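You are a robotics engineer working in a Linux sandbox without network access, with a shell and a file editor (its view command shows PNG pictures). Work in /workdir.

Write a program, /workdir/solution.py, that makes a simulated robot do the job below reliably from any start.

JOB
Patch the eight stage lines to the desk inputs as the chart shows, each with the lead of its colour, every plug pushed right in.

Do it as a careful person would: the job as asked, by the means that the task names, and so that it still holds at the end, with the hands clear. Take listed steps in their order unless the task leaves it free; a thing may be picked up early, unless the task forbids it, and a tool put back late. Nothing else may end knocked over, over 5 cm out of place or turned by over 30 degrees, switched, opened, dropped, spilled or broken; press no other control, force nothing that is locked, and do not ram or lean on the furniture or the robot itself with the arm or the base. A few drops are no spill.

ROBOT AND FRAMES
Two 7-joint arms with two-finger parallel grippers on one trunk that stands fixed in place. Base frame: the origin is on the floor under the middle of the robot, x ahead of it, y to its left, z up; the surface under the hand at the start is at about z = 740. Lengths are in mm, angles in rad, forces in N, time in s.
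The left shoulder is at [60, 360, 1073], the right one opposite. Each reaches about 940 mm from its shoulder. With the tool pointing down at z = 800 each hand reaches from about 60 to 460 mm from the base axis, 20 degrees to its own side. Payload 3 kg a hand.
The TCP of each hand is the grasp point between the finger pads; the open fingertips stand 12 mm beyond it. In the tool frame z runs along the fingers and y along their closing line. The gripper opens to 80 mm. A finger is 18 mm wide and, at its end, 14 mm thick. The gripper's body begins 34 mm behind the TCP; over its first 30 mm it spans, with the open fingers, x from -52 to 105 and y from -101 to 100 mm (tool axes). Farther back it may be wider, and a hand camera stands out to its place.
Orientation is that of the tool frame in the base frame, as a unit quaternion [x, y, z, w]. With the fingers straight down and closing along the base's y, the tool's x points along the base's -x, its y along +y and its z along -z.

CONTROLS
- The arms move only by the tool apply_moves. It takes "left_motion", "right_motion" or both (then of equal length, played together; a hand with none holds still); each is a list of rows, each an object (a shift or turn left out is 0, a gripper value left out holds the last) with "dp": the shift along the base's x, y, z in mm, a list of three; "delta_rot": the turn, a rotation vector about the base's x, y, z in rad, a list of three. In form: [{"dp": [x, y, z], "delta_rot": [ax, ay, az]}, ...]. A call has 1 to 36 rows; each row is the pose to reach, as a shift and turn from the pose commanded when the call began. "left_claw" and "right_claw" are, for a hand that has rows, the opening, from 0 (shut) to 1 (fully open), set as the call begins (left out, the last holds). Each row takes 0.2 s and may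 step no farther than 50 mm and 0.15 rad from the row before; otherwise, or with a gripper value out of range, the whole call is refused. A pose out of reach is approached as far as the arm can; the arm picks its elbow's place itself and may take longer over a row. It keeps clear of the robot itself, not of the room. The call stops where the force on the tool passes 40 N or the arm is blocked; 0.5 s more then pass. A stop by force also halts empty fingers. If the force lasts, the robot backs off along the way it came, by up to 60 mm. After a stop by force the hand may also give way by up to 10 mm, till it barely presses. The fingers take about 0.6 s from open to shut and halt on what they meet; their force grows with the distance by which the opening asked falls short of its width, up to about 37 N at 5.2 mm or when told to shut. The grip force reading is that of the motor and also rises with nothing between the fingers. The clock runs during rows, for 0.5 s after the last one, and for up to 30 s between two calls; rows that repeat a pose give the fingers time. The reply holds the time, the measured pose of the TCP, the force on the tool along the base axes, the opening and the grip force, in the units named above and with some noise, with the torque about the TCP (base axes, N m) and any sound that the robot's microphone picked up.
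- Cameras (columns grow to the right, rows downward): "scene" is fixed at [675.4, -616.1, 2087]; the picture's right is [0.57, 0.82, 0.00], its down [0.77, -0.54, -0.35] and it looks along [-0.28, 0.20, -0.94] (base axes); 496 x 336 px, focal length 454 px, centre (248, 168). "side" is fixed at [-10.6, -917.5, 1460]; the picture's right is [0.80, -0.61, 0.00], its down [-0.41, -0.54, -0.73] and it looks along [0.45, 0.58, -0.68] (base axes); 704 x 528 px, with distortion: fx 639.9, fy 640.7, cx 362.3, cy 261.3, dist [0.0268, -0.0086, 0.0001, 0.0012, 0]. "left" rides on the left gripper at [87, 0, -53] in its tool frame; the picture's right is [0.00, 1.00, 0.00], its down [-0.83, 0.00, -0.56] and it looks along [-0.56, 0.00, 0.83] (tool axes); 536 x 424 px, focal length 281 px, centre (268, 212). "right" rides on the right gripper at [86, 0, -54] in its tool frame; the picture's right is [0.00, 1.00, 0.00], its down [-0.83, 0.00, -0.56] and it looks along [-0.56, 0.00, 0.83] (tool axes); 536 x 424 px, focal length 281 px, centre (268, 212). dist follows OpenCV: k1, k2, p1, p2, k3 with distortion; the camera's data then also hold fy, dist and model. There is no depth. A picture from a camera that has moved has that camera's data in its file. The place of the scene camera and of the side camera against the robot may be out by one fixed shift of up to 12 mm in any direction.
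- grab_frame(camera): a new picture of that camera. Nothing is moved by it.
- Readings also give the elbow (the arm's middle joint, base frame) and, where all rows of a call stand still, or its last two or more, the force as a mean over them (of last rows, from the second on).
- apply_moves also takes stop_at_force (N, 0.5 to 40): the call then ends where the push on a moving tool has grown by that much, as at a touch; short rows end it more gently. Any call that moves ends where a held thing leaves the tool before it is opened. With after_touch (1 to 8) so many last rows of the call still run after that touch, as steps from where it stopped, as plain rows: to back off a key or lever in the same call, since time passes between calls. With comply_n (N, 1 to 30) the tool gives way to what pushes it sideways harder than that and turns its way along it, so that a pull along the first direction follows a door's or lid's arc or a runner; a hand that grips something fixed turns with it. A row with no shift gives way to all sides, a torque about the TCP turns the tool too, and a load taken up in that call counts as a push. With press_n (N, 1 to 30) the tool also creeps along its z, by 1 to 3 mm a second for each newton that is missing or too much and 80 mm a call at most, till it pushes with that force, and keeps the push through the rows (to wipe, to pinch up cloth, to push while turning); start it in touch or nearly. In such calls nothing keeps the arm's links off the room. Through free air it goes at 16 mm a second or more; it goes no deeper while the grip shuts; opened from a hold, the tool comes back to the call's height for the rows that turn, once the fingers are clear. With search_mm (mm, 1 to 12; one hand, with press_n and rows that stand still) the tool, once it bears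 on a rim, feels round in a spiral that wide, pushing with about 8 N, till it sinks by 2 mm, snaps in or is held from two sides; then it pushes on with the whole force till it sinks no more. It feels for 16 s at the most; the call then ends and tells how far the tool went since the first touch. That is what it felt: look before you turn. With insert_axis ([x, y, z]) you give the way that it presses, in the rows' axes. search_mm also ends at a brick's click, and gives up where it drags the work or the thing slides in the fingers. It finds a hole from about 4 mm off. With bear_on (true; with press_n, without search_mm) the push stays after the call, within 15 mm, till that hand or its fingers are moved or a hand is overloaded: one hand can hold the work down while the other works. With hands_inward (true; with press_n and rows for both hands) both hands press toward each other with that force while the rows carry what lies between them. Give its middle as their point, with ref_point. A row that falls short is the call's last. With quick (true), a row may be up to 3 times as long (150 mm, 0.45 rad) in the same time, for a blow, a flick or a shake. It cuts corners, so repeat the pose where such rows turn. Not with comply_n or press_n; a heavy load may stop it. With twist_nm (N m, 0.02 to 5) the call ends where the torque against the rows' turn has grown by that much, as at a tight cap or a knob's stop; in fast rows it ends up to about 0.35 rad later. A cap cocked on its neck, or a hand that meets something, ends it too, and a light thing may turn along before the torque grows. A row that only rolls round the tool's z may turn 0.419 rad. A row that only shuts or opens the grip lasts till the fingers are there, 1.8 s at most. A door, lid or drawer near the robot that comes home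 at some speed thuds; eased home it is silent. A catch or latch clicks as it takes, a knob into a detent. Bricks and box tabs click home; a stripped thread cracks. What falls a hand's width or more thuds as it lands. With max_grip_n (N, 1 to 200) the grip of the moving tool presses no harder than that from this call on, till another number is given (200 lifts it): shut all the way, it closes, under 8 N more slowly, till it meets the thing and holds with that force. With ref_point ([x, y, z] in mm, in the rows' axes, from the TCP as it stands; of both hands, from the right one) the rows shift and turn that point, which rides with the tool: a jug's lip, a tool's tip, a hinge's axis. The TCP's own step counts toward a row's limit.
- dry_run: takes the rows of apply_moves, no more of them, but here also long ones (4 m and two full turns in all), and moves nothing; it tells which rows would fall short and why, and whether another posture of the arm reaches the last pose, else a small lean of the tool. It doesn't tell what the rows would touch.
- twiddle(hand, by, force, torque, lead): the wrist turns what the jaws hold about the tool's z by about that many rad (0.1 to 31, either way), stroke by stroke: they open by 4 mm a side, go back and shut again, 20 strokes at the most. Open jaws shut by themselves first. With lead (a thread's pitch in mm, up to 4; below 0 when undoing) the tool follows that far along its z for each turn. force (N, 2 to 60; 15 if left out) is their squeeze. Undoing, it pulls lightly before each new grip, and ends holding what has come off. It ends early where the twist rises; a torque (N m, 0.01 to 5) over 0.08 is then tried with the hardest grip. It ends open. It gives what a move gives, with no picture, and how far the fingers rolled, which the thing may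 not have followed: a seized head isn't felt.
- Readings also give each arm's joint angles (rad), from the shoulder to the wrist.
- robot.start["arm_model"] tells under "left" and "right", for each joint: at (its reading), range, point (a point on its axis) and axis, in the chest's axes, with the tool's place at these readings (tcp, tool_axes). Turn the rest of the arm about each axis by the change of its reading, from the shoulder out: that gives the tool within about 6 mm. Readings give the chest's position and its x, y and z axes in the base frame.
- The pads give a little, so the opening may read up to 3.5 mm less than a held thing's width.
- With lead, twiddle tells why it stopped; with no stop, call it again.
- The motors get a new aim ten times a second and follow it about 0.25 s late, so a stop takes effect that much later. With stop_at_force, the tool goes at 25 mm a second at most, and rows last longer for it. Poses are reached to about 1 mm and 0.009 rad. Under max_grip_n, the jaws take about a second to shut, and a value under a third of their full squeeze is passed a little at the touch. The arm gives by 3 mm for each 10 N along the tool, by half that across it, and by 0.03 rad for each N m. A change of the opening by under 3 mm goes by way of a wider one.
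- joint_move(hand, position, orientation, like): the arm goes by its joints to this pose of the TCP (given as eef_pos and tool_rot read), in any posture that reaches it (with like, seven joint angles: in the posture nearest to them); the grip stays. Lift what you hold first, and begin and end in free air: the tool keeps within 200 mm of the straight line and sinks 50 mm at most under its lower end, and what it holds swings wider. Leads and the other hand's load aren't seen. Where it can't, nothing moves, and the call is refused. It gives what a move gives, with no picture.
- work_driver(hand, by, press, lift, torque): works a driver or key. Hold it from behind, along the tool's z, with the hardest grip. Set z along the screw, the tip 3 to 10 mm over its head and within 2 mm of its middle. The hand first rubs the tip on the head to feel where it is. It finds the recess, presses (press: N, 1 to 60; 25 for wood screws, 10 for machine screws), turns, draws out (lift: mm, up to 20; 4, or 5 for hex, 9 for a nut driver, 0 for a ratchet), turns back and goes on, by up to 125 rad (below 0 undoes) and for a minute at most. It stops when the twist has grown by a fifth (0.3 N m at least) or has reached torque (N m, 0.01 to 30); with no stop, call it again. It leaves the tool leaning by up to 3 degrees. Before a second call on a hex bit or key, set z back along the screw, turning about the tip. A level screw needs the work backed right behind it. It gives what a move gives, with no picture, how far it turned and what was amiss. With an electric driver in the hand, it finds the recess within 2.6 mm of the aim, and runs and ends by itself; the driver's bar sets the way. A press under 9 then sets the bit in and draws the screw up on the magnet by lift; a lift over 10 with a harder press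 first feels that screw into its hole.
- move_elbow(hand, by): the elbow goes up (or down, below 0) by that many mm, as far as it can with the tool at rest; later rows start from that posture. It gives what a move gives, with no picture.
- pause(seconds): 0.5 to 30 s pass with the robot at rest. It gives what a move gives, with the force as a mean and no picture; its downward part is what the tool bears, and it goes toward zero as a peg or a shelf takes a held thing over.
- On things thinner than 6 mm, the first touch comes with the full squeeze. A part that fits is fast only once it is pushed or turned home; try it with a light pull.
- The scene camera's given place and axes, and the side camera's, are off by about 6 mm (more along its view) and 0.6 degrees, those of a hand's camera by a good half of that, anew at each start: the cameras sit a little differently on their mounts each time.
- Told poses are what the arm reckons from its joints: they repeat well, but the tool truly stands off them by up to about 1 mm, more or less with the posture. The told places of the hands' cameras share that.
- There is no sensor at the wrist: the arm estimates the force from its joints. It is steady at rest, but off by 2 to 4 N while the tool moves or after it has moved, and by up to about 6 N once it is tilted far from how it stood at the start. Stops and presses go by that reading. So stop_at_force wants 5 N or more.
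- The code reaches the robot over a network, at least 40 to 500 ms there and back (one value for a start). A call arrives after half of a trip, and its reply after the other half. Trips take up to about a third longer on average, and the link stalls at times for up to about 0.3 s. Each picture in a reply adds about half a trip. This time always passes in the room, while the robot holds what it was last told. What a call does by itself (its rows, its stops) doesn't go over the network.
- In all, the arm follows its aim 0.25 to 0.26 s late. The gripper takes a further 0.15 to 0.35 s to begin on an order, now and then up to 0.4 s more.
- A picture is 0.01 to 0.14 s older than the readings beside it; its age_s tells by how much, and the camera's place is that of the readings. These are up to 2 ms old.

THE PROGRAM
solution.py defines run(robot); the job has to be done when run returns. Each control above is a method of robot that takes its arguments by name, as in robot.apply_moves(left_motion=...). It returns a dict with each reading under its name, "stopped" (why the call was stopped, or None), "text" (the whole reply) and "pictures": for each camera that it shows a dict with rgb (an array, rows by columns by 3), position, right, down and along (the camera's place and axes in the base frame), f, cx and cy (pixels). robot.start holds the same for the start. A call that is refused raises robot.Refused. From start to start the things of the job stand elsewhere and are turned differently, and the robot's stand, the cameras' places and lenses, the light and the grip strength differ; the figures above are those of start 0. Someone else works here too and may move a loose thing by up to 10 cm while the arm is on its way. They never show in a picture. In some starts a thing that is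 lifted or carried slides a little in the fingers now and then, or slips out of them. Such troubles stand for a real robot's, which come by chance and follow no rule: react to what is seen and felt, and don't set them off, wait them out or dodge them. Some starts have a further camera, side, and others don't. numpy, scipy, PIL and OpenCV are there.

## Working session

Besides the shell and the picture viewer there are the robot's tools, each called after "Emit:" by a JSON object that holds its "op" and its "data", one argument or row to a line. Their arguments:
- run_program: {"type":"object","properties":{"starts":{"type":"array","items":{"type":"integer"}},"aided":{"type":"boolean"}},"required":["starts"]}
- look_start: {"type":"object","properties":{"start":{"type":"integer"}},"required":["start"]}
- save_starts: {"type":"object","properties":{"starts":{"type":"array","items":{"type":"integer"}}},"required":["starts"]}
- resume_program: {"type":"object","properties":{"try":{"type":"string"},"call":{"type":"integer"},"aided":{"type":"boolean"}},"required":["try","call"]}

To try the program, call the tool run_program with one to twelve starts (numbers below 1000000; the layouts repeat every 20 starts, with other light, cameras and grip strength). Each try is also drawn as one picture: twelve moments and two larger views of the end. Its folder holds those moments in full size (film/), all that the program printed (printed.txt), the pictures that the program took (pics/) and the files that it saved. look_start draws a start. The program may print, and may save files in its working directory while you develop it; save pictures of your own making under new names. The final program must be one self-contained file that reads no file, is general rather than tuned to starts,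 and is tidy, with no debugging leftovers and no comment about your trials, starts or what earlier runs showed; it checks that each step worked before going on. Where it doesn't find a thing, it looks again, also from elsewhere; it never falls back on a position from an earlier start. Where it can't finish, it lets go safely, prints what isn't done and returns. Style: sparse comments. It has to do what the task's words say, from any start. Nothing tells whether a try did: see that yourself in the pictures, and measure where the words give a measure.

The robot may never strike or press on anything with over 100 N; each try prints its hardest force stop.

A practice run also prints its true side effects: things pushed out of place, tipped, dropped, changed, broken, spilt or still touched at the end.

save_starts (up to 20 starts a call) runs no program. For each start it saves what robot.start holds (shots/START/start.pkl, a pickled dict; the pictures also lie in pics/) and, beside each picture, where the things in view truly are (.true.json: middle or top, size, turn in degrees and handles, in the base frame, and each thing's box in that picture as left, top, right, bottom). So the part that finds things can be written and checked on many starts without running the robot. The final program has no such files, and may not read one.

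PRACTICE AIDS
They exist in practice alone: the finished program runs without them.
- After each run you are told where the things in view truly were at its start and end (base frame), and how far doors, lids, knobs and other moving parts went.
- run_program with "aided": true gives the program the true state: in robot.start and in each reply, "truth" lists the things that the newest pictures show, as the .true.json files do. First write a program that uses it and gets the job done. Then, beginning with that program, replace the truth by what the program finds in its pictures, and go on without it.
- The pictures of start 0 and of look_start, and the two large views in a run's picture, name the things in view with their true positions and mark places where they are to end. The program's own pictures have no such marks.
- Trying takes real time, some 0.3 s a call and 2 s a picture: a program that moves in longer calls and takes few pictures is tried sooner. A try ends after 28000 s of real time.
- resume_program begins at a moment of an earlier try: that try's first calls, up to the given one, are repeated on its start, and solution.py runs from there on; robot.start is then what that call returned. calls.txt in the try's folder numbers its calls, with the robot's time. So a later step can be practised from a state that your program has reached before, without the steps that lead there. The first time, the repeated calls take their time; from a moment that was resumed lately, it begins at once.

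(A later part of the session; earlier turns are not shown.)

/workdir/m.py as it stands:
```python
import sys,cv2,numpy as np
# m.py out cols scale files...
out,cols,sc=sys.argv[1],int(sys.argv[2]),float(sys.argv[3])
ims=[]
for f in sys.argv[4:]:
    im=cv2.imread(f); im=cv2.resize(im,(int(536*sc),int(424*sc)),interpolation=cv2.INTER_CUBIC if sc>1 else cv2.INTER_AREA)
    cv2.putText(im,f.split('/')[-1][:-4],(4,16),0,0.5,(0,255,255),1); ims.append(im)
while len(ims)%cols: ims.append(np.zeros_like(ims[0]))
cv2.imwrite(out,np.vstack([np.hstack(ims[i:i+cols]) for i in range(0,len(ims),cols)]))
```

Emit:
{"op": "run_program", "data": {
  "starts": [3,4,16,13,17,0],
  "aided": true
}}

```text
start 3: the program ran to its end; ended at 33 s after 32 calls; force stops 0; side effects: none; picture: runs/006_start3/film.png
truly, at the start (base frame, mm): red patch lead middle [323.0, -488.0, 752.0]; red plug middle [304.0, -391.0, 756.0], turned 0.0 degrees; red plug middle [342.0, -391.0, 756.0], turned -180.0 degrees; orange patch lead middle [478.0, 148.0, 752.0]; orange plug middle [460.0, 51.0, 756.0], turned -179.0 degrees; orange plug middle [498.0, 51.0, 756.0], turned -1.0 degrees; green patch lead middle [557.0, -488.0, 752.0]; green plug middle [538.0, -391.0, 756.0], turned -2.0 degrees; green plug middle [576.0, -391.0, 756.0], turned -1.0 degrees; purple patch lead middle [402.0, -488.0, 752.0]; purple plug middle [382.0, -391.0, 756.0], turned -180.0 degrees; purple plug middle [420.0, -391.0, 756.0], turned 0.0 degrees; blue patch lead middle [557.0, 147.0, 752.0]; blue plug middle [538.0, 51.0, 756.0], turned 0.0 degrees; blue plug middle [576.0, 51.0, 756.0], turned -180.0 degrees; yellow patch lead middle [322.0, 148.0, 752.0]
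truly, at the end (base frame, mm): red patch lead middle [323.0, -488.0, 752.0]; red plug middle [304.0, -391.0, 756.0], turned 0.0 degrees; red plug middle [342.0, -391.0, 756.0], turned -180.0 degrees; orange patch lead middle [478.0, 148.0, 752.0]; orange plug middle [460.0, 51.0, 756.0], turned -179.0 degrees; orange plug middle [498.0, 51.0, 756.0], turned -1.0 degrees; green patch lead middle [557.0, -488.0, 752.0]; green plug middle [538.0, -391.0, 756.0], turned -2.0 degrees; green plug middle [576.0, -391.0, 756.0], turned -1.0 degrees; purple patch lead middle [402.0, -488.0, 752.0]; purple plug middle [382.0, -391.0, 756.0], turned -180.0 degrees; purple plug middle [420.0, -391.0, 756.0], turned 0.0 degrees; blue patch lead middle [557.0, 147.0, 752.0]; blue plug middle [538.0, 51.0, 756.0], turned 0.0 degrees; blue plug middle [576.0, 51.0, 756.0], turned -180.0 degrees; yellow patch lead middle [322.0, 148.0, 752.0]
5925140380859 {'stopped': None, 'text': "right hand would fall short: row 1 (row 1: the arm would meet the robot's body; short by 91.0 mm and 0.401 rad; another posture of the arm reaches the last pose)", 'right hand would fall short': "row 1 (row 1: the arm would meet the robot's body; short by 91.0 mm and 0.401 rad; another posture of the arm reaches the last pose)", 'pictures': {}}
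[304, -411, 860] 0.5318653583526611 {'stopped': None, 'text': 'right hand would fall short: row 1 (row 1: joint 4 at its end (1 is at the shoulder); short by 24.0 mm and 0.122 rad; another posture of the arm reaches the last pose)', 'right hand would fall short': 'row 1 (row 1: joint 4 at its end (1 is at the shoulder); short by 24.0 mm and 0.122 rad; another posture of the arm reaches the last pose)', 'pictures': {}}
[300, -360, 762] 0.5195367336273193 {'stopped': None, 'text': 'every row is in reach', 'every row is in reach': '', 'pictures': {}}
[300, -360, 860] 0.5262324810028076 {'stopped': None, 'text': 'right hand would fall short: row 1 (row 1: joint 4 at its end (1 is at the shoulder); short by 29.0 mm and 0.157 rad; another posture of the arm reaches the last pose)', 'right hand would fall short': 'row 1 (row 1: joint 4 at its end (1 is at the shoulder); short by 29.0 mm and 0.157 rad; another posture of the arm reaches the last pose)', 'pictures': {}}
[330, -360, 860] 0.3128800392150879 {'stopped': None, 'text': 'every row is in reach', 'every row is in reach': '', 'pictures': {}}
[280, -360, 762] 0.43189454078674316 {'stopped': None, 'text': 'every row is in reach', 'every row is in reach': '', 'pictures': {}}
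[280, -360, 762] 0.9289155006408691 {'stopped': None, 'text': 'every row is in reach', 'every row is in reach': '', 'pictures': {}}
[280, -360, 762] 0.8292372226715088 {'stopped': None, 'text': 'right hand would fall short: row 1 (row 1: joint 3, 4, 7 at its end (1 is at the shoulder); short by 38.0 mm and 0.349 rad; another posture of the arm reaches the last pose)', 'right hand would fall short': 'row 1 (row 1: joint 3, 4, 7 at its end (1 is at the shoulder); short by 38.0 mm and 0.349 rad; another posture of the arm reaches the last pose)', 'pictures': {}}
[700, 100, 762] 0.6193084716796875 {'stopped': None, 'text': 'every row is in reach', 'every row is in reach': '', 'pictures': {}}
[650, 100, 1080] 0.5859334468841553 {'stopped': None, 'text': 'every row is in reach', 'every row is in reach': '', 'pictures': {}}
wall 1798030438.335257 1798030475.3800678

start 4: the program ran to its end; ended at 29 s after 22 calls; force stops 0; side effects: none; picture: runs/006_start4/film.png
truly, at the start (base frame, mm): red patch lead middle [373.0, -488.0, 752.0]; red plug middle [354.0, -391.0, 756.0], turned 0.0 degrees; red plug middle [392.0, -391.0, 756.0], turned -180.0 degrees; orange patch lead middle [528.0, 148.0, 752.0]; orange plug middle [510.0, 51.0, 756.0], turned -179.0 degrees; orange plug middle [548.0, 51.0, 756.0], turned -1.0 degrees; green patch lead middle [608.0, -487.0, 752.0]; green plug middle [588.0, -391.0, 756.0], turned -2.0 degrees; green plug middle [626.0, -391.0, 756.0], turned -1.0 degrees; purple patch lead middle [452.0, -487.0, 752.0]; purple plug middle [432.0, -391.0, 756.0], turned -180.0 degrees; purple plug middle [470.0, -391.0, 756.0], turned 0.0 degrees; blue patch lead middle [607.0, 148.0, 752.0]; blue plug middle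 [588.0, 51.0, 756.0], turned 0.0 degrees; blue plug middle [626.0, 51.0, 756.0], turned -180.0 degrees; yellow patch lead middle [372.0, 148.0, 752.0]
truly, at the end (base frame, mm): red patch lead middle [373.0, -488.0, 752.0]; red plug middle [354.0, -391.0, 756.0], turned 0.0 degrees; red plug middle [392.0, -391.0, 756.0], turned -180.0 degrees; orange patch lead middle [528.0, 148.0, 752.0]; orange plug middle [510.0, 51.0, 756.0], turned -179.0 degrees; orange plug middle [548.0, 51.0, 756.0], turned -1.0 degrees; green patch lead middle [608.0, -487.0, 752.0]; green plug middle [588.0, -391.0, 756.0], turned -2.0 degrees; green plug middle [626.0, -391.0, 756.0], turned -1.0 degrees; purple patch lead middle [452.0, -487.0, 752.0]; purple plug middle [432.0, -391.0, 756.0], turned -180.0 degrees; purple plug middle [470.0, -391.0, 756.0], turned 0.0 degrees; blue patch lead middle [607.0, 148.0, 752.0]; blue plug middle [588.0, 51.0, 756.0], turned 0.0 degrees; blue plug middle [626.0, 51.0, 756.0], turned -180.0 degrees; yellow patch lead middle [372.0, 148.0, 752.0]
left t=2.4 real=2.1 rows=9 p=[ 400.  420. 1100.] err=[-0.1 -0.4  0.1] [-0.004  0.    -0.002] F=[-1.0, 0.5, -0.9] w=80.0 g=0.1 stop=None pics=[]
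right t=4.0 real=1.5 rows=5 p=[ 410. -280. 1100.] err=[-0.3  0.1  0.3] [-0.002 -0.004 -0.002] F=[1.5, -0.6, -0.7] w=80.0 g=0.0 stop=None pics=[]
snap s0 1.2
right t=5.8 real=1.6 rows=5 p=[ 520. -170.  996.] err=[-0.2 -0.3  0.3] [-0.006  0.003 -0.003] F=[0.3, -0.3, 0.3] w=80.0 g=0.1 stop=None pics=[]
snap s1 2.0
right t=7.6 real=1.4 rows=5 p=[ 530. -170.  906.] err=[-0.3 -0.2  0.6] [-0.004  0.001  0.001] F=[0.3, 0.0, -0.1] w=80.0 g=0.2 stop=None pics=[]
snap s2 0.9
right t=10.8 real=2.5 rows=12 p=[ 510. -240.  886.] err=[ 0.  -0.1  0.2] [-0.    -0.003  0.003] F=[0.4, 0.6, 0.2] w=80.0 g=0.1 stop=None pics=[]
snap s3 1.1
right t=12.3 real=1.7 rows=4 p=[510. -80. 886.] err=[-0.1 -0.4  0.1] [-0.003  0.    -0.003] F=[1.0, -0.8, -0.1] w=80.0 g=0.0 stop=None pics=[]
snap s4 1.0
right t=14.8 real=1.9 rows=8 p=[ 490. -410.  956.] err=[-0.3 -0.6  0.3] [0.003 0.002 0.004] F=[-0.6, 0.8, -0.8] w=80.0 g=0.0 stop=None pics=[]
snap s5 0.9
right t=19.6 real=3.7 rows=20 p=[ 510. -110.  906.] err=[-0.4 -0.4  0.5] [ 0.     0.004 -0.004] F=[-0.6, 0.1, 0.5] w=80.0 g=0.0 stop=None pics=[]
snap s6 1.2
right t=21.8 real=2.2 rows=5 p=[490.  70. 956.] err=[-0.4  0.1  0.5] [-0.     0.001  0.002] F=[0.0, 0.9, 0.8] w=80.0 g=0.1 stop=None pics=[]
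snap s7 0.9
right t=23.4 real=1.1 rows=4 p=[390.  73. 816.] err=[ 0.6 -0.9 -0.1] [ 0.006  0.    -0.003] F=[0.5, 0.2, 1.0] w=80.0 g=0.1 stop=None pics=[]
snap s8 1.0
right t=24.8 real=1.0 rows=2 p=[470.  73. 816.] err=[-0.9 -0.4  0.5] [0.004 0.004 0.003] F=[0.5, 0.3, -0.1] w=80.0 g=0.1 stop=None pics=[]
snap s9 1.0
right t=28.7 real=2.6 rows=16 p=[ 510. -170.  956.] err=[-0.3 -0.3  0. ] [-0.002 -0.002  0.008] F=[1.3, 0.6, -0.3] w=80.0 g=0.0 stop=None pics=[]
wall 1798030406.5906794 1798030441.2621825

start 16: the program ran to its end; ended at 34 s after 22 calls; force stops 0; side effects: none; picture: runs/006_start16/film.png
truly, at the start (base frame, mm): red patch lead middle [373.0, -685.0, 752.0]; red plug middle [355.0, -588.0, 756.0], turned 0.0 degrees; red plug middle [393.0, -588.0, 756.0], turned -180.0 degrees; orange patch lead middle [530.0, -50.0, 752.0]; orange plug middle [512.0, -146.0, 756.0], turned -179.0 degrees; orange plug middle [550.0, -146.0, 756.0], turned -1.0 degrees; green patch lead middle [608.0, -685.0, 752.0]; green plug middle [589.0, -588.0, 756.0], turned -2.0 degrees; green plug middle [627.0, -588.0, 756.0], turned -1.0 degrees; purple patch lead middle [452.0, -685.0, 752.0]; purple plug middle [433.0, -588.0, 756.0], turned 180.0 degrees; purple plug middle [471.0, -588.0, 756.0], turned 0.0 degrees; blue patch lead middle [609.0, -50.0, 752.0]; blue plug middle [590.0, -146.0, 756.0], turned 0.0 degrees; blue plug middle [628.0, -146.0, 756.0], turned 180.0 degrees; yellow patch lead middle [374.0, -49.0, 752.0]
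truly, at the end (base frame, mm): red patch lead middle [373.0, -685.0, 752.0]; red plug middle [355.0, -588.0, 756.0], turned 0.0 degrees; red plug middle [393.0, -588.0, 756.0], turned -180.0 degrees; orange patch lead middle [530.0, -50.0, 752.0]; orange plug middle [512.0, -146.0, 756.0], turned -179.0 degrees; orange plug middle [550.0, -146.0, 756.0], turned -1.0 degrees; green patch lead middle [608.0, -685.0, 752.0]; green plug middle [589.0, -588.0, 756.0], turned -2.0 degrees; green plug middle [627.0, -588.0, 756.0], turned -1.0 degrees; purple patch lead middle [452.0, -685.0, 752.0]; purple plug middle [433.0, -588.0, 756.0], turned 180.0 degrees; purple plug middle [471.0, -588.0, 756.0], turned 0.0 degrees; blue patch lead middle [609.0, -50.0, 752.0]; blue plug middle [590.0, -146.0, 756.0], turned 0.0 degrees; blue plug middle [628.0, -146.0, 756.0], turned 180.0 degrees; yellow patch lead middle [374.0, -49.0, 752.0]
left t=2.9 real=2.5 rows=11 p=[ 400.  420. 1100.] err=[-0.3 -0.1 -0.1] [-0.006  0.    -0.002] F=[-0.3, -3.4, 0.9] w=80.0 g=0.1 stop=None pics=[]
right t=4.6 real=1.5 rows=5 p=[ 410. -280. 1100.] err=[-0.8 -0.8  0.3] [-0.004 -0.002 -0.002] F=[0.0, 0.1, -0.3] w=80.0 g=0.2 stop=None pics=[]
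snap s0 1.5
right t=6.4 real=1.7 rows=4 p=[ 521. -367.  996.] err=[-0.7  0.4  0.7] [-0.003  0.001  0.004] F=[-1.1, 1.8, 0.1] w=80.0 g=0.1 stop=None pics=[]
snap s1 2.5
right t=8.5 real=1.8 rows=5 p=[ 531. -367.  906.] err=[-0.7 -0.2  0.6] [-0.004 -0.001  0.001] F=[-1.0, 0.1, 1.0] w=80.0 g=0.1 stop=None pics=[]
snap s2 1.0
right t=11.9 real=2.6 rows=12 p=[ 511. -437.  886.] err=[-0.1 -0.5 -0.1] [0.001 0.001 0.003] F=[-0.2, -0.5, -0.5] w=80.0 g=0.0 stop=None pics=[]
snap s3 1.8
right t=13.8 real=1.6 rows=4 p=[ 511. -277.  886.] err=[-0.3 -0.2  0.3] [-0.003  0.003 -0.003] F=[0.0, -0.9, -0.9] w=80.0 g=0.2 stop=None pics=[]
snap s4 1.0
right t=16.4 real=2.2 rows=8 p=[ 491. -607.  956.] err=[-0.6 -0.5 -0.2] [ 0.002 -0.002  0.004] F=[-0.3, 1.0, 0.1] w=80.0 g=0.0 stop=None pics=[]
snap s5 1.0
right t=21.6 real=4.5 rows=20 p=[ 511. -307.  906.] err=[ 0.  -0.5 -0.3] [-0.004  0.    -0.002] F=[-1.4, -0.5, 0.0] w=80.0 g=0.1 stop=None pics=[]
snap s6 1.4
right t=23.8 real=1.6 rows=5 p=[ 491. -127.  956.] err=[ 0.5  0.3 -0.3] [ 0.003  0.002 -0.006] F=[0.1, -0.1, 0.3] w=80.0 g=0.0 stop=None pics=[]
snap s7 1.0
right t=26.2 real=1.8 rows=4 p=[ 391. -124.  816.] err=[ 0.7 -0.7  0.2] [ 0.     0.    -0.003] F=[-0.4, -0.4, 0.2] w=80.0 g=0.1 stop=None pics=[]
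snap s8 1.1
right t=27.6 real=0.9 rows=2 p=[ 471. -124.  816.] err=[-0.1 -0.7 -0.4] [-0.001  0.004 -0.   ] F=[-0.6, 0.0, 1.2] w=80.0 g=0.1 stop=None pics=[]
snap s9 1.2
right t=33.5 real=5.2 rows=16 p=[ 511. -367.  956.] err=[ 0.1 -0.3 -0.3] [0.004 0.006 0.004] F=[-0.6, 0.6, 0.5] w=80.0 g=0.2 stop=None pics=[]
wall 1798030406.1086128 1798030447.5950315

start 13: the program ran to its end; ended at 38 s after 22 calls; force stops 0; side effects: none; picture: runs/006_start13/film.png
truly, at the start (base frame, mm): red patch lead middle [424.0, -590.0, 752.0]; red plug middle [406.0, -493.0, 756.0], turned 0.0 degrees; red plug middle [444.0, -493.0, 756.0], turned -180.0 degrees; orange patch lead middle [580.0, 46.0, 752.0]; orange plug middle [562.0, -51.0, 756.0], turned -179.0 degrees; orange plug middle [600.0, -51.0, 756.0], turned -1.0 degrees; green patch lead middle [659.0, -590.0, 752.0]; green plug middle [640.0, -493.0, 756.0], turned -2.0 degrees; green plug middle [678.0, -493.0, 756.0], turned -1.0 degrees; purple patch lead middle [503.0, -590.0, 752.0]; purple plug middle [484.0, -493.0, 756.0], turned -180.0 degrees; purple plug middle [522.0, -493.0, 756.0], turned 0.0 degrees; blue patch lead middle [659.0, 45.0, 752.0]; blue plug middle [640.0, -51.0, 756.0], turned 0.0 degrees; blue plug middle [678.0, -51.0, 756.0], turned -180.0 degrees; yellow patch lead middle [424.0, 46.0, 752.0]
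truly, at the end (base frame, mm): red patch lead middle [424.0, -590.0, 752.0]; red plug middle [406.0, -493.0, 756.0], turned 0.0 degrees; red plug middle [444.0, -493.0, 756.0], turned -180.0 degrees; orange patch lead middle [580.0, 46.0, 752.0]; orange plug middle [562.0, -51.0, 756.0], turned -179.0 degrees; orange plug middle [600.0, -51.0, 756.0], turned -1.0 degrees; green patch lead middle [659.0, -590.0, 752.0]; green plug middle [640.0, -493.0, 756.0], turned -2.0 degrees; green plug middle [678.0, -493.0, 756.0], turned -1.0 degrees; purple patch lead middle [503.0, -590.0, 752.0]; purple plug middle [484.0, -493.0, 756.0], turned -180.0 degrees; purple plug middle [522.0, -493.0, 756.0], turned 0.0 degrees; blue patch lead middle [659.0, 45.0, 752.0]; blue plug middle [640.0, -51.0, 756.0], turned 0.0 degrees; blue plug middle [678.0, -51.0, 756.0], turned -180.0 degrees; yellow patch lead middle [424.0, 46.0, 752.0]
left t=3.7 real=3.3 rows=11 p=[ 400.  420. 1100.] err=[ 0.1  0.2 -0.2] [-0.002  0.     0.   ] F=[-1.6, -1.0, 0.0] w=80.0 g=0.1 stop=None pics=[]
right t=5.5 real=1.9 rows=5 p=[ 410. -280. 1100.] err=[-0.1  0.1 -0.1] [-0.004  0.    -0.002] F=[-0.9, -0.2, 0.5] w=80.0 g=0.2 stop=None pics=[]
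snap s0 1.6
right t=8.1 real=1.9 rows=5 p=[ 572. -272.  996.] err=[ 0.   0.1 -0.1] [0.002 0.007 0.   ] F=[0.5, -0.6, -0.4] w=80.0 g=0.0 stop=None pics=[]
snap s1 1.9
right t=10.5 real=1.6 rows=5 p=[ 582. -272.  906.] err=[-0.5  0.   0.1] [-0.002  0.001 -0.002] F=[0.9, 0.9, 1.5] w=80.0 g=0.1 stop=None pics=[]
snap s2 1.0
right t=14.3 real=2.8 rows=12 p=[ 562. -342.  886.] err=[ 0.2 -0.1  0.5] [ 0.003 -0.     0.001] F=[1.2, -0.2, 0.3] w=80.0 g=0.1 stop=None pics=[]
snap s3 1.0
right t=16.5 real=1.9 rows=4 p=[ 562. -182.  886.] err=[-0.1  0.2 -0.4] [-0.004  0.001 -0.003] F=[1.4, 0.1, 0.2] w=80.0 g=0.0 stop=None pics=[]
snap s4 1.4
right t=19.6 real=2.1 rows=8 p=[ 542. -512.  956.] err=[-0.1 -0.3 -0.5] [ 0.    -0.001  0.002] F=[1.9, 1.1, 1.4] w=80.0 g=0.0 stop=None pics=[]
snap s5 1.0
right t=24.9 real=3.7 rows=20 p=[ 562. -212.  906.] err=[ 0.4 -0.2  0.5] [-0.004  0.005 -0.004] F=[0.5, 0.1, -1.0] w=80.0 g=0.1 stop=None pics=[]
snap s6 1.3
right t=28.1 real=2.7 rows=5 p=[542. -32. 956.] err=[ 0.7 -0.9 -0.3] [-0.     0.001  0.   ] F=[-0.9, -1.0, -1.0] w=80.0 g=0.0 stop=None pics=[]
snap s7 1.0
right t=31.0 real=2.5 rows=4 p=[442. -29. 816.] err=[-0.2 -0.4 -0.4] [-0.001  0.001 -0.   ] F=[-0.6, -0.5, 1.0] w=80.0 g=0.1 stop=None pics=[]
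snap s8 1.2
right t=32.8 real=1.4 rows=2 p=[522. -29. 816.] err=[-0.7  0.5 -0.2] [-0.001  0.004  0.003] F=[0.2, 0.2, 1.7] w=80.0 g=0.1 stop=None pics=[]
snap s9 0.9
right t=37.4 real=3.7 rows=16 p=[ 562. -272.  956.] err=[ 0.   0.  -0.3] [-0.002  0.004  0.006] F=[0.6, 1.1, 0.5] w=80.0 g=0.0 stop=None pics=[]
wall 1798030406.9186451 1798030449.060524

start 17: the program ran to its end; ended at 35 s after 22 calls; force stops 0; side effects: none; picture: runs/006_start17/film.png
truly, at the start (base frame, mm): red patch lead middle [421.0, -568.0, 752.0]; red plug middle [402.0, -471.0, 756.0], turned -1.0 degrees; red plug middle [440.0, -471.0, 756.0], turned 180.0 degrees; orange patch lead middle [580.0, 67.0, 752.0]; orange plug middle [561.0, -29.0, 756.0], turned -180.0 degrees; orange plug middle [599.0, -30.0, 756.0], turned -1.0 degrees; green patch lead middle [655.0, -569.0, 752.0]; green plug middle [636.0, -472.0, 756.0], turned -2.0 degrees; green plug middle [674.0, -472.0, 756.0], turned -1.0 degrees; purple patch lead middle [500.0, -568.0, 752.0]; purple plug middle [480.0, -471.0, 756.0], turned 180.0 degrees; purple plug middle [518.0, -471.0, 756.0], turned 0.0 degrees; blue patch lead middle [659.0, 66.0, 752.0]; blue plug middle [639.0, -30.0, 756.0], turned 0.0 degrees; blue plug middle [677.0, -30.0, 756.0], turned 180.0 degrees; yellow patch lead middle [424.0, 68.0, 752.0]
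truly, at the end (base frame, mm): red patch lead middle [421.0, -568.0, 752.0]; red plug middle [402.0, -471.0, 756.0], turned -1.0 degrees; red plug middle [440.0, -471.0, 756.0], turned 180.0 degrees; orange patch lead middle [580.0, 67.0, 752.0]; orange plug middle [561.0, -29.0, 756.0], turned -180.0 degrees; orange plug middle [599.0, -30.0, 756.0], turned -1.0 degrees; green patch lead middle [655.0, -569.0, 752.0]; green plug middle [636.0, -472.0, 756.0], turned -2.0 degrees; green plug middle [674.0, -472.0, 756.0], turned -1.0 degrees; purple patch lead middle [500.0, -568.0, 752.0]; purple plug middle [480.0, -471.0, 756.0], turned 180.0 degrees; purple plug middle [518.0, -471.0, 756.0], turned 0.0 degrees; blue patch lead middle [659.0, 66.0, 752.0]; blue plug middle [639.0, -30.0, 756.0], turned 0.0 degrees; blue plug middle [677.0, -30.0, 756.0], turned 180.0 degrees; yellow patch lead middle [424.0, 68.0, 752.0]
left t=2.9 real=2.8 rows=11 p=[ 400.  420. 1100.] err=[ 0.  -0.2 -0.2] [-0.004 -0.002 -0.002] F=[0.7, -2.7, -0.9] w=79.9 g=0.0 stop=None pics=[]
right t=4.5 real=1.8 rows=4 p=[ 410. -280. 1100.] err=[ 0.  -0.6 -0.5] [-0.004 -0.002  0.   ] F=[1.1, -0.6, -1.2] w=79.9 g=0.1 stop=None pics=[]
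snap s0 1.2
right t=6.8 real=1.7 rows=5 p=[ 568. -250.  996.] err=[-0.1 -0.4 -0.5] [-0.     0.003  0.002] F=[0.3, -1.4, -0.6] w=79.9 g=0.1 stop=None pics=[]
snap s1 2.0
right t=9.1 real=1.6 rows=5 p=[ 578. -250.  906.] err=[-0.3 -0.1 -0.3] [-0.002  0.001 -0.002] F=[1.8, -0.8, -1.8] w=79.9 g=0.1 stop=None pics=[]
snap s2 1.0
right t=12.8 real=2.8 rows=12 p=[ 558. -320.  886.] err=[ 0.2 -0.2 -0.3] [0.    0.003 0.003] F=[1.1, 0.4, -0.5] w=79.9 g=0.1 stop=None pics=[]
snap s3 1.6
right t=14.7 real=1.3 rows=4 p=[ 558. -160.  886.] err=[-0.1 -0.6 -0.2] [-0.004  0.001  0.   ] F=[0.8, -1.0, -1.3] w=79.9 g=0.0 stop=None pics=[]
snap s4 1.0
right t=18.3 real=3.1 rows=8 p=[ 538. -490.  956.] err=[0.2 0.2 0.4] [ 0.    -0.001  0.004] F=[0.6, 1.0, -0.7] w=79.9 g=0.1 stop=None pics=[]
snap s5 1.1
right t=24.4 real=5.2 rows=20 p=[ 558. -190.  906.] err=[ 0.2 -0.1 -0.3] [-0.001 -0.002 -0.003] F=[-0.5, 0.3, -1.0] w=79.9 g=0.0 stop=None pics=[]
snap s6 1.4
right t=26.8 real=1.8 rows=5 p=[538. -10. 956.] err=[-0.4  0.3  0.3] [0.001 0.003 0.002] F=[-0.3, -0.5, -1.7] w=79.9 g=0.1 stop=None pics=[]
snap s7 1.0
right t=29.0 real=1.4 rows=4 p=[438.  -7. 816.] err=[-0.3 -1.3  0.2] [ 0.    -0.003 -0.003] F=[2.0, -1.2, 0.1] w=79.9 g=0.1 stop=None pics=[]
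snap s8 1.0
right t=30.6 real=1.3 rows=2 p=[518.  -7. 816.] err=[-0.2 -0.2  0.4] [-0.001  0.004 -0.   ] F=[-0.2, 0.3, 0.9] w=79.9 g=0.1 stop=None pics=[]
snap s9 1.2
right t=35.0 real=2.9 rows=16 p=[ 558. -250.  956.] err=[-0.4 -0.5  0.1] [0.    0.006 0.002] F=[-0.2, 1.5, 0.4] w=79.9 g=0.0 stop=None pics=[]
wall 1798030408.0082066 1798030448.376739

start 0: the program ran to its end; ended at 37 s after 22 calls; force stops 0; side effects: none; picture: runs/006_start0/film.png
truly, at the start (base frame, mm): red patch lead middle [325.0, -631.0, 752.0]; red plug middle [306.0, -534.0, 756.0], turned 0.0 degrees; red plug middle [344.0, -534.0, 756.0], turned -180.0 degrees; orange patch lead middle [481.0, 4.0, 752.0]; orange plug middle [462.0, -92.0, 756.0], turned -179.0 degrees; orange plug middle [500.0, -92.0, 756.0], turned -1.0 degrees; green patch lead middle [560.0, -631.0, 752.0]; green plug middle [540.0, -534.0, 756.0], turned -2.0 degrees; green plug middle [578.0, -534.0, 756.0], turned -1.0 degrees; purple patch lead middle [404.0, -631.0, 752.0]; purple plug middle [384.0, -534.0, 756.0], turned -180.0 degrees; purple plug middle [422.0, -534.0, 756.0], turned 0.0 degrees; blue patch lead middle [559.0, 4.0, 752.0]; blue plug middle [540.0, -92.0, 756.0], turned 0.0 degrees; blue plug middle [578.0, -92.0, 756.0], turned -180.0 degrees; yellow patch lead middle [325.0, 5.0, 752.0]
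truly, at the end (base frame, mm): red patch lead middle [325.0, -631.0, 752.0]; red plug middle [306.0, -534.0, 756.0], turned 0.0 degrees; red plug middle [344.0, -534.0, 756.0], turned -180.0 degrees; orange patch lead middle [481.0, 4.0, 752.0]; orange plug middle [462.0, -92.0, 756.0], turned -179.0 degrees; orange plug middle [500.0, -92.0, 756.0], turned -1.0 degrees; green patch lead middle [560.0, -631.0, 752.0]; green plug middle [540.0, -534.0, 756.0], turned -2.0 degrees; green plug middle [578.0, -534.0, 756.0], turned -1.0 degrees; purple patch lead middle [404.0, -631.0, 752.0]; purple plug middle [384.0, -534.0, 756.0], turned -180.0 degrees; purple plug middle [422.0, -534.0, 756.0], turned 0.0 degrees; blue patch lead middle [559.0, 4.0, 752.0]; blue plug middle [540.0, -92.0, 756.0], turned 0.0 degrees; blue plug middle [578.0, -92.0, 756.0], turned -180.0 degrees; yellow patch lead middle [325.0, 5.0, 752.0]
left t=3.9 real=2.5 rows=12 p=[ 400.  420. 1100.] err=[ 0.5 -0.7 -0.6] [0.    0.002 0.002] F=[1.1, -0.4, -1.4] w=80.1 g=0.1 stop=None pics=[]
right t=5.5 real=1.5 rows=4 p=[ 410. -280. 1100.] err=[-0.7  0.3  0.1] [-0.004  0.002  0.   ] F=[-1.7, 0.2, -2.7] w=80.1 g=0.2 stop=None pics=[]
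snap s0 1.2
right t=7.4 real=1.1 rows=3 p=[ 472. -313.  996.] err=[-0.5 -0.7  0.4] [0.003 0.001 0.005] F=[-1.4, 1.2, -1.0] w=80.1 g=0.0 stop=None pics=[]
snap s1 1.1
right t=9.6 real=1.5 rows=5 p=[ 482. -313.  906.] err=[-0.7 -0.3  0.2] [ 0.004  0.001 -0.001] F=[-1.7, 0.9, 0.9] w=80.1 g=0.1 stop=None pics=[]
snap s2 0.9
right t=13.4 real=2.6 rows=12 p=[ 462. -383.  886.] err=[-0.2 -0.3  0. ] [0.    0.    0.003] F=[-0.8, 1.5, -0.9] w=80.1 g=0.0 stop=None pics=[]
snap s3 1.2
right t=15.4 real=1.4 rows=4 p=[ 462. -223.  886.] err=[-0.4  0.2  0.4] [-0.004  0.001  0.   ] F=[-1.4, 0.1, -0.3] w=80.1 g=0.1 stop=None pics=[]
snap s4 1.0
right t=18.9 real=2.4 rows=8 p=[ 442. -553.  956.] err=[0.5 0.1 0.2] [-0.001 -0.    -0.004] F=[-1.6, 0.5, 0.3] w=80.1 g=0.1 stop=None pics=[]
snap s5 1.1
right t=25.0 real=3.4 rows=20 p=[ 462. -253.  906.] err=[-0.2 -0.1 -0.2] [-0.001 -0.002 -0.   ] F=[-0.2, -0.5, -0.4] w=80.1 g=0.1 stop=None pics=[]
snap s6 1.4
right t=27.2 real=1.2 rows=5 p=[442. -73. 956.] err=[-0.4  0.6 -0.1] [ 0.002 -0.001 -0.002] F=[-1.0, 0.7, 0.1] w=80.1 g=0.1 stop=None pics=[]
snap s7 1.0
right t=30.9 real=2.2 rows=4 p=[342. -70. 816.] err=[-0.1 -0.6 -0.4] [-0.001  0.001 -0.   ] F=[-1.6, -1.3, -0.5] w=80.1 g=0.0 stop=None pics=[]
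snap s8 1.3
right t=32.5 real=1.0 rows=2 p=[422. -70. 816.] err=[-0.8 -0.9  0.3] [-0.003  0.006  0.001] F=[-0.9, 0.9, -0.6] w=80.1 g=0.1 stop=None pics=[]
snap s9 1.1
right t=37.3 real=2.6 rows=16 p=[ 462. -313.  956.] err=[-0.2 -0.4 -0.3] [0.004 0.004 0.   ] F=[0.6, 2.1, 1.3] w=80.1 g=0.0 stop=None pics=[]
wall 1798030436.2224693 1798030470.767432
```

```bash
cd /workdir; python3 m.py tmp/o.png 4 0.8 runs/006_start4/s[01345789].png runs/006_start16/s[0157].png
```

```text
(no output)
```

View /workdir/tmp/o.png

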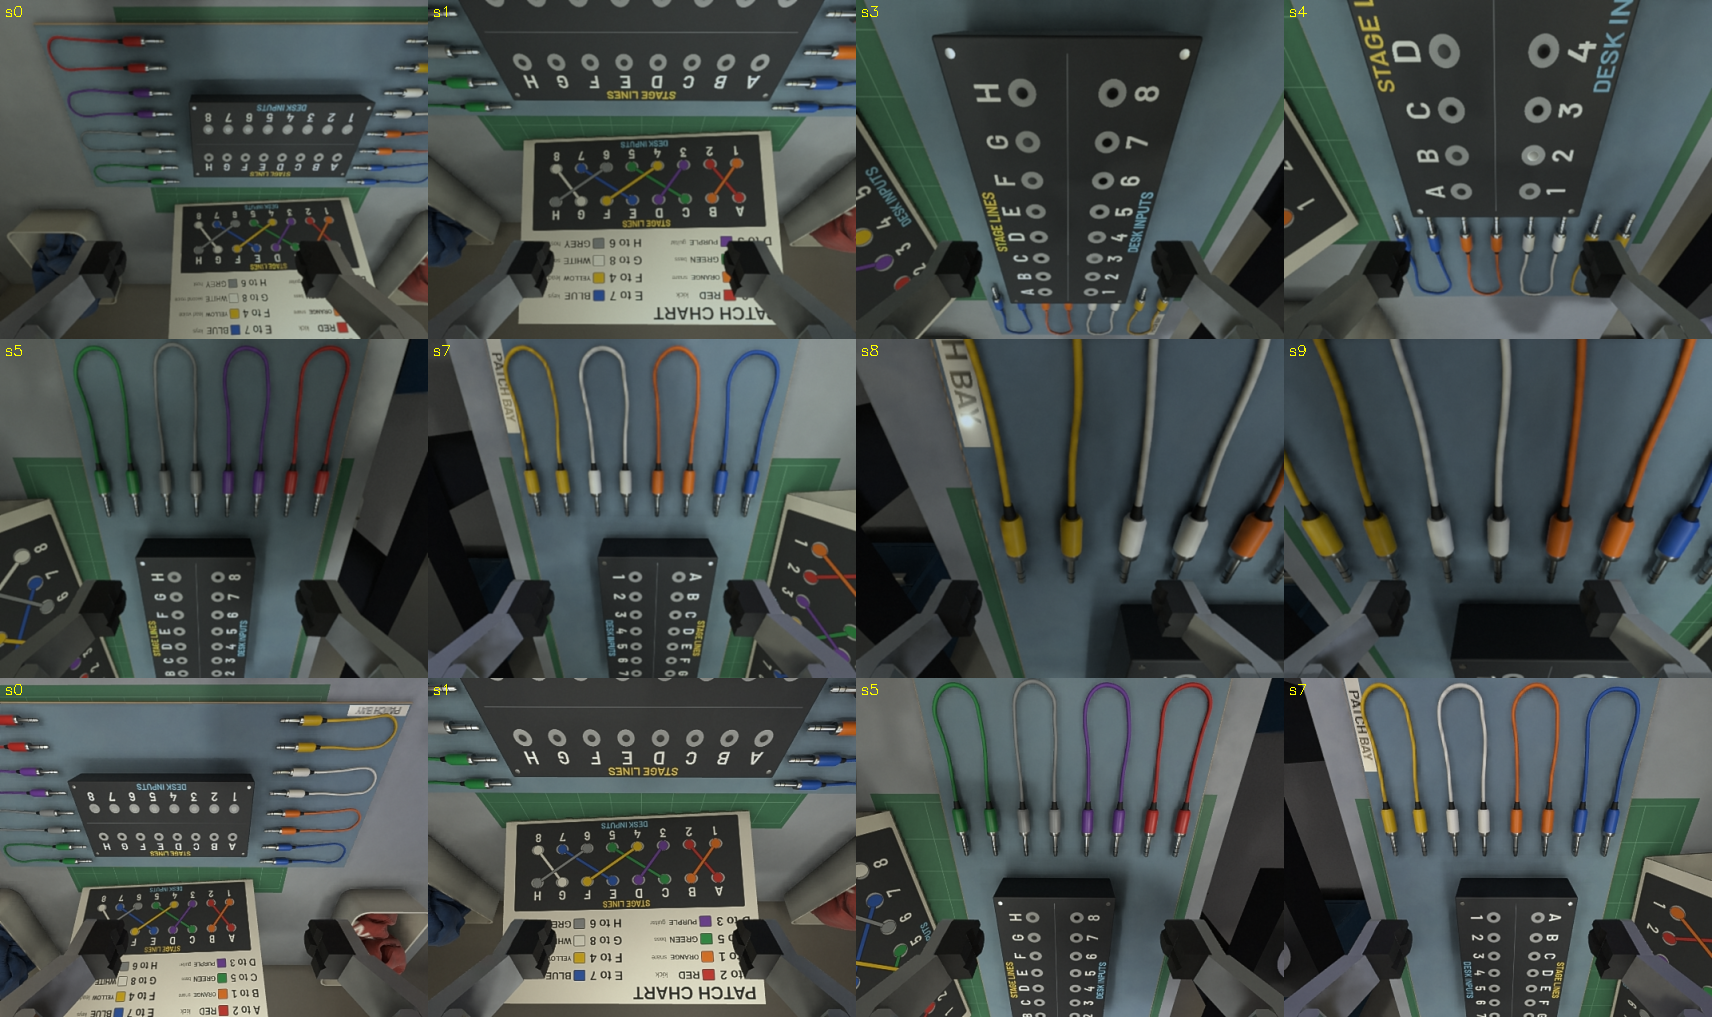

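```bash
cd /workdir; mkdir -p src; cat > src/a_head.py <<'E'
"""Patch the stage lines to the desk inputs as the chart shows.

The right arm picks each plug off the board, swings it upright between the
fingers against the wall of the patch box, measures it in the hand camera and
presses it into its jack. Lengths are in mm.
"""
import cv2
import numpy as np
from scipy.optimize import least_squares, linear_sum_assignment
from scipy.spatial.transform import Rotation

UP = np.array([0.0, 0.0, 1.0])

# The patch box in its own frame: x from the desk row to the stage row, z = 0 at the jacks' rims.
PANEL_Z = 797.0
BOX_HEIGHT = 48.0
BOX_NEAR, BOX_FAR, BOX_END = -75.0, 70.0, 146.0
PITCH, RING_R = 34.0, 8.5
JACKS = np.array([[x, (3.5 - k) * PITCH, 0.0] for x in (28.0, -28.0) for k in range(8)])
JACK_NAMES = 'ABCDEFGH12345678'

# A plug, measured from its tip.
SHAFT_R, BARREL_R = 3.175, 7.0
SHAFT_END, COLLAR_END, BARREL_END, BOOT_END = 30.0, 35.0, 64.0, 72.0

PALETTE = {
    'red': (200, 42, 36), 'orange': (228, 112, 38), 'yellow': (222, 175, 35), 'green': (48, 142, 62),
    'blue': (40, 80, 178), 'purple': (118, 60, 160), 'white': (222, 220, 214), 'grey': (135, 135, 133),
}


def unit(v):
    v = np.asarray(v, float)
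    return v / np.maximum(np.linalg.norm(v, axis=-1, keepdims=True), 1e-9)


def turn(vec):
    return Rotation.from_rotvec(vec).as_matrix()


def turn_between(a, b):
    return Rotation.from_matrix(b @ a.T).as_rotvec()


def tool(yaw, tilt=0.0, roll=0.0):
    """Tool axes (degrees). Yaw 0 has the camera toward the robot; tilt raises the camera."""
    yaw, tilt, roll = np.radians([yaw, tilt, roll])
    return turn([0, 0, yaw]) @ turn([0, tilt, 0]) @ turn([roll, 0, 0]) @ np.diag([-1.0, 1.0, -1.0])


def opponent(rgb):
    """Log brightness and two log colour differences, which shadows hardly change."""
    lg = np.log(np.asarray(rgb, np.float32) + 14.0)
    r, g, b = lg[..., 0], lg[..., 1], lg[..., 2]
    return np.stack([(r + g + b) / 3, r - g, (r + g) / 2 - b], -1)


class View:
    """A picture with its camera's place, corrected by the error of the camera's mount."""

    def __init__(self, pic, mount=None):
        self.rgb = np.ascontiguousarray(pic['rgb'])
        self.f = float(pic['f'])
        self.centre = np.array([pic['cx'], pic['cy']], float) - 0.5
        self.told_pos = np.array(pic['position'], float)
        self.told_axes = np.column_stack([pic['right'], pic['down'], pic['along']]).astype(float)
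        self.feat = cv2.GaussianBlur(opponent(self.rgb), (0, 0), 0.7)
        self.remount(np.zeros(6) if mount is None else mount)

    def remount(self, mount):
        self.pos = self.told_pos + self.told_axes @ mount[:3]
        self.axes = self.told_axes @ turn(mount[3:])

    def project(self, points):
        c = (np.asarray(points, float) - self.pos) @ self.axes
        return self.centre + self.f * c[..., :2] / np.maximum(c[..., 2:], 1.0)

    def inside(self, points, margin=2):
        uv = self.project(points)
        size = np.array(self.rgb.shape[1::-1])
        return np.all((uv >= margin) & (uv < size - margin), -1)

    def sample(self, points, image=None):
        image = self.feat if image is None else image
        uv = self.project(points).astype(np.float32)
        flat = uv.reshape(uv.shape[0], -1, 2)
        out = cv2.remap(image, flat, None, cv2.INTER_LINEAR, borderMode=cv2.BORDER_REPLICATE)
        return out.reshape(uv.shape[:-1] + image.shape[2:])


def plane_grid(centre, half, step):
    """Points of a level square; rows run along x, columns along y."""
    t = np.arange(-half, half + step / 2, step)
    x, y = np.meshgrid(t, t, indexing='ij')
    return np.asarray(centre, float) + np.stack([x, y, 0 * x], -1)


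class Box:
    def __init__(self, origin, yaw):
        self.origin, self.yaw = np.array(origin, float), float(yaw)
        self.axes = turn([0, 0, np.radians(yaw)])

    def world(self, p):
        return self.origin + np.asarray(p, float) @ self.axes.T

    def local(self, p):
        return (np.asarray(p, float) - self.origin) @ self.axes

    def tool(self, yaw, tilt=0.0, roll=0.0):
        return tool(self.yaw + yaw, tilt, roll)


def find_box(view, around):
    """Best match of a dark panel with two rows of bright rings; returns (score, box)."""
    step = 3.0
    grid = plane_grid([around[0], around[1], PANEL_Z], 480, step)
    seen = view.inside(grid)
    light = view.sample(grid)[..., 0]
    light[~seen] = np.median(light[seen]) if seen.any() else 0.0
    patch = plane_grid([0, 0, 0], 180, step)
    best = (-1.0, None)
    for yaw in np.arange(-45, 46, 3.0):
        p = patch @ turn([0, 0, np.radians(yaw)])
        out = np.maximum(np.maximum(BOX_NEAR - p[..., 0], p[..., 0] - BOX_FAR), np.abs(p[..., 1]) - BOX_END)
        ring = np.linalg.norm(p[..., None, :2] - JACKS[:, :2], axis=-1).min(-1)
        on, off = ring < RING_R, (ring > RING_R + 2) & (np.abs(p[..., 0]) < 34) & (out < -4)
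        rim, margin = (out < -2) & (out > -10), (out > 6) & (out < 20)
        kernel = 2 * (on / on.sum() - off / off.sum()) + 0.5 * (margin / margin.sum() - rim / rim.sum())
        score = cv2.filter2D(light, -1, kernel.astype(np.float32))
        i = np.unravel_index(np.argmax(score), score.shape)
        if score[i] > best[0]:
            best = (float(score[i]), Box(grid[i], yaw))
    return best


def ring_centre(view, guess, reach):
    """Centre of the jack's ring within `reach` of the guess, on the guess's level, or None."""
    step = 0.5
    grid = plane_grid(guess, reach + RING_R + 3, step)
    if not view.inside(guess, 12):
        return None
    light = view.sample(grid)[..., 0]
    r = np.linalg.norm(plane_grid([0, 0, 0], RING_R + 3, step), axis=-1)
    on, off = (r > 5) & (r < RING_R - 0.5), (r > RING_R + 0.5) & (r < RING_R + 3)
    score = cv2.filter2D(light, -1, (on / on.sum() - off / off.sum()).astype(np.float32))
    score[np.linalg.norm(grid - guess, axis=-1) > reach] = -1
    centre = grid[np.unravel_index(np.argmax(score), score.shape)]
    angle = np.linspace(0, 2 * np.pi, 36, endpoint=False)
    rays = np.stack([np.cos(angle), np.sin(angle), 0 * angle], -1)
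    radii = np.arange(RING_R - 2.5, RING_R + 2.6, 0.2)
    points = centre + rays[:, None] * radii[:, None]
    profile = np.exp(view.sample(points)[..., 0])
    fall = np.maximum(profile[:, :-1] - profile[:, 1:], 0) ** 2
    edge = fall @ (radii[:-1] + 0.1) / (fall.sum(1) + 1e-9)
    good = (profile[:, :4].mean(1) > 1.25 * profile[:, -4:].mean(1)) & view.inside(points[:, -1])
    design = np.column_stack([rays[:, :2], np.ones(len(rays))])
    for limit in (0.9, 0.5, 0.4):
        if good.sum() < 24:
            return None
        fit = np.linalg.lstsq(design[good], edge[good], rcond=None)[0]
        good &= np.abs(design @ fit - edge) < limit
    if good.sum() < 24 or abs(fit[2] - RING_R) > 0.9:
        return None
    return centre + [fit[0], fit[1], 0.0]


def calibrate(views, box):
    """Fit the camera's mount and the box to the rings in several views; returns (mount, box, error)."""
    x = np.r_[np.zeros(6), box.origin, box.yaw]
    for reach in (12.0, 4.0, 2.5):
        jacks = Box(x[6:9], x[9]).world(JACKS)
        sights = []
        for view in views:
            view.remount(x[:6])
            found = [(k, ring_centre(view, jack, reach)) for k, jack in enumerate(jacks)]
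            found = [(k, c) for k, c in found if c is not None]
            if len(found) >= 4:
                sights.append((view, [k for k, _ in found], view.project([c for _, c in found])))
        if len(sights) < 3:
            return np.zeros(6), box, np.inf

        def errors(x):
            jacks = Box(x[6:9], x[9]).world(JACKS)
            out = [x[:3] / 15, x[3:6] / 0.03]
            for view, index, uv in sights:
                view.remount(x[:6])
                out.append((view.project(jacks[index]) - uv).ravel())
            return np.concatenate(out)

        fit = least_squares(errors, x, loss='soft_l1', f_scale=0.7, x_scale=[1, 1, 1, .01, .01, .01, 1, 1, 1, .3])
        x = fit.x
    for view in views:
        view.remount(x[:6])
    return x[:6], Box(x[6:9], x[9]), float(np.sqrt(np.mean(fit.fun[6:] ** 2)))

E
cat > t1.py <<'E'
import pickle,time,json
exec(open('src/a_head.py').read())
np.set_printoptions(precision=2,suppress=True,linewidth=160)
def V(f):
    o=pickle.load(open(f,'rb')); return View(list(o['pictures'].values())[0])
for st in [0,3,4,13,16,17]:
    d=f'runs/006_start{st}/'
    red=[t['centre'] for t in json.load(open(f'shots/{st}/pics/000_scene.true.json'))['things'] if t['name']=='red plug'][0]
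    t=time.time(); sc,b=find_box(V(d+'s0.pkl'),[500,-280]); t1=time.time()
    vs=[V(d+f's{k}.pkl') for k in [0,2,3,4,6]]
    m,b2,e=calibrate(vs,b)
    print(st,round(sc,2),b.origin-red,b.yaw,'|',m[:3],np.degrees(m[3:]),b2.origin-red,round(b2.yaw,2),round(e,2),round(t1-t,1),round(time.time()-t1,1))
    for v in vs:
        r=[ring_centre(v,j,2.5) for j in b2.world(JACKS)]
        dd=np.array([c-j for c,j in zip(r,b2.world(JACKS)) if c is not None]); print('     ',len(dd),dd.mean(0)[:2],dd.std(0)[:2],end='')
    print()
    if st==0:
        g=plane_grid(b2.origin,160,.25)[280:1000]; im=vs[1].sample(g,vs[1].rgb)
        for p in list(JACKS)+[[BOX_NEAR,BOX_END,0],[BOX_FAR,-BOX_END,0],[BOX_NEAR,-BOX_END,0],[BOX_FAR,BOX_END,0]]:
            q=(b2.world(p)-g[0,0])*4; cv2.circle(im,(int(q[1]),int(q[0])),int(RING_R*4) if p[2]==0 and abs(p[0])<30 else 3,(255,0,0),1)
        cv2.imwrite('tmp/o.png',im[:,:,::-1])
E
python3 t1.py
```

```text
0 1.4 [155. 218.  41.] 0.0 | [ 1.48  0.42 -1.87] [-0.09  0.2   0.03] [155.79 220.38  40.93] -0.0 0.07 0.6 0.4
      16 [-0.   -0.11] [0.02 0.03]      16 [-0.    0.05] [0.06 0.05]      16 [-0.02  0.  ] [0.05 0.08]      8 [0.   0.04] [0.02 0.03]      15 [-0.01  0.02] [0.02 0.07]
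3 1.38 [160. 219.  41.] 0.0 | [ 1.18 -2.25 -1.78] [ 0.1   0.32 -0.47] [156.22 221.74  41.85] 0.02 0.16 0.4 0.4
      16 [-0.16  0.12] [0.07 0.06]      16 [-0.02 -0.12] [0.07 0.11]      16 [0.11 0.19] [0.14 0.33]      8 [-0.06  0.09] [0.04 0.09]      15 [0.05 0.05] [0.07 0.08]
4 1.48 [158. 222.  41.] 0.0 | [ 1.68 -1.88 -1.12] [-0.12 -0.14 -0.13] [156.52 221.78  42.19] 0.13 0.36 0.4 0.4
      16 [-0.01  0.2 ] [0.09 0.17]      16 [-0.01 -0.35] [0.06 0.1 ]      16 [ 0.08 -0.04] [0.21 0.37]      8 [-0.09  0.53] [0.07 0.16]      15 [0.13 0.22] [0.09 0.06]
13 1.21 [-89. 276.  41.] 0.0 | [0. 0. 0.] [0. 0. 0.] [-89. 276.  41.] 0.0 inf 0.4 0.1/workdir/t1.py:15: RuntimeWarning: Mean of empty slice.
  dd=np.array([c-j for c,j in zip(r,b2.world(JACKS)) if c is not None]); print('     ',len(dd),dd.mean(0)[:2],dd.std(0)[:2],end='')
numpy/_core/_methods.py:144: RuntimeWarning: invalid value encountered in scalar divide
  ret = ret.dtype.type(ret / rcount)
Traceback (most recent call last):
  File "/workdir/t1.py", line 15, in <module>
    dd=np.array([c-j for c,j in zip(r,b2.world(JACKS)) if c is not None]); print('     ',len(dd),dd.mean(0)[:2],dd.std(0)[:2],end='')
                                                                                                 ~~~~~~~~~~^^^^
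IndexError: invalid index to scalar variable.
```

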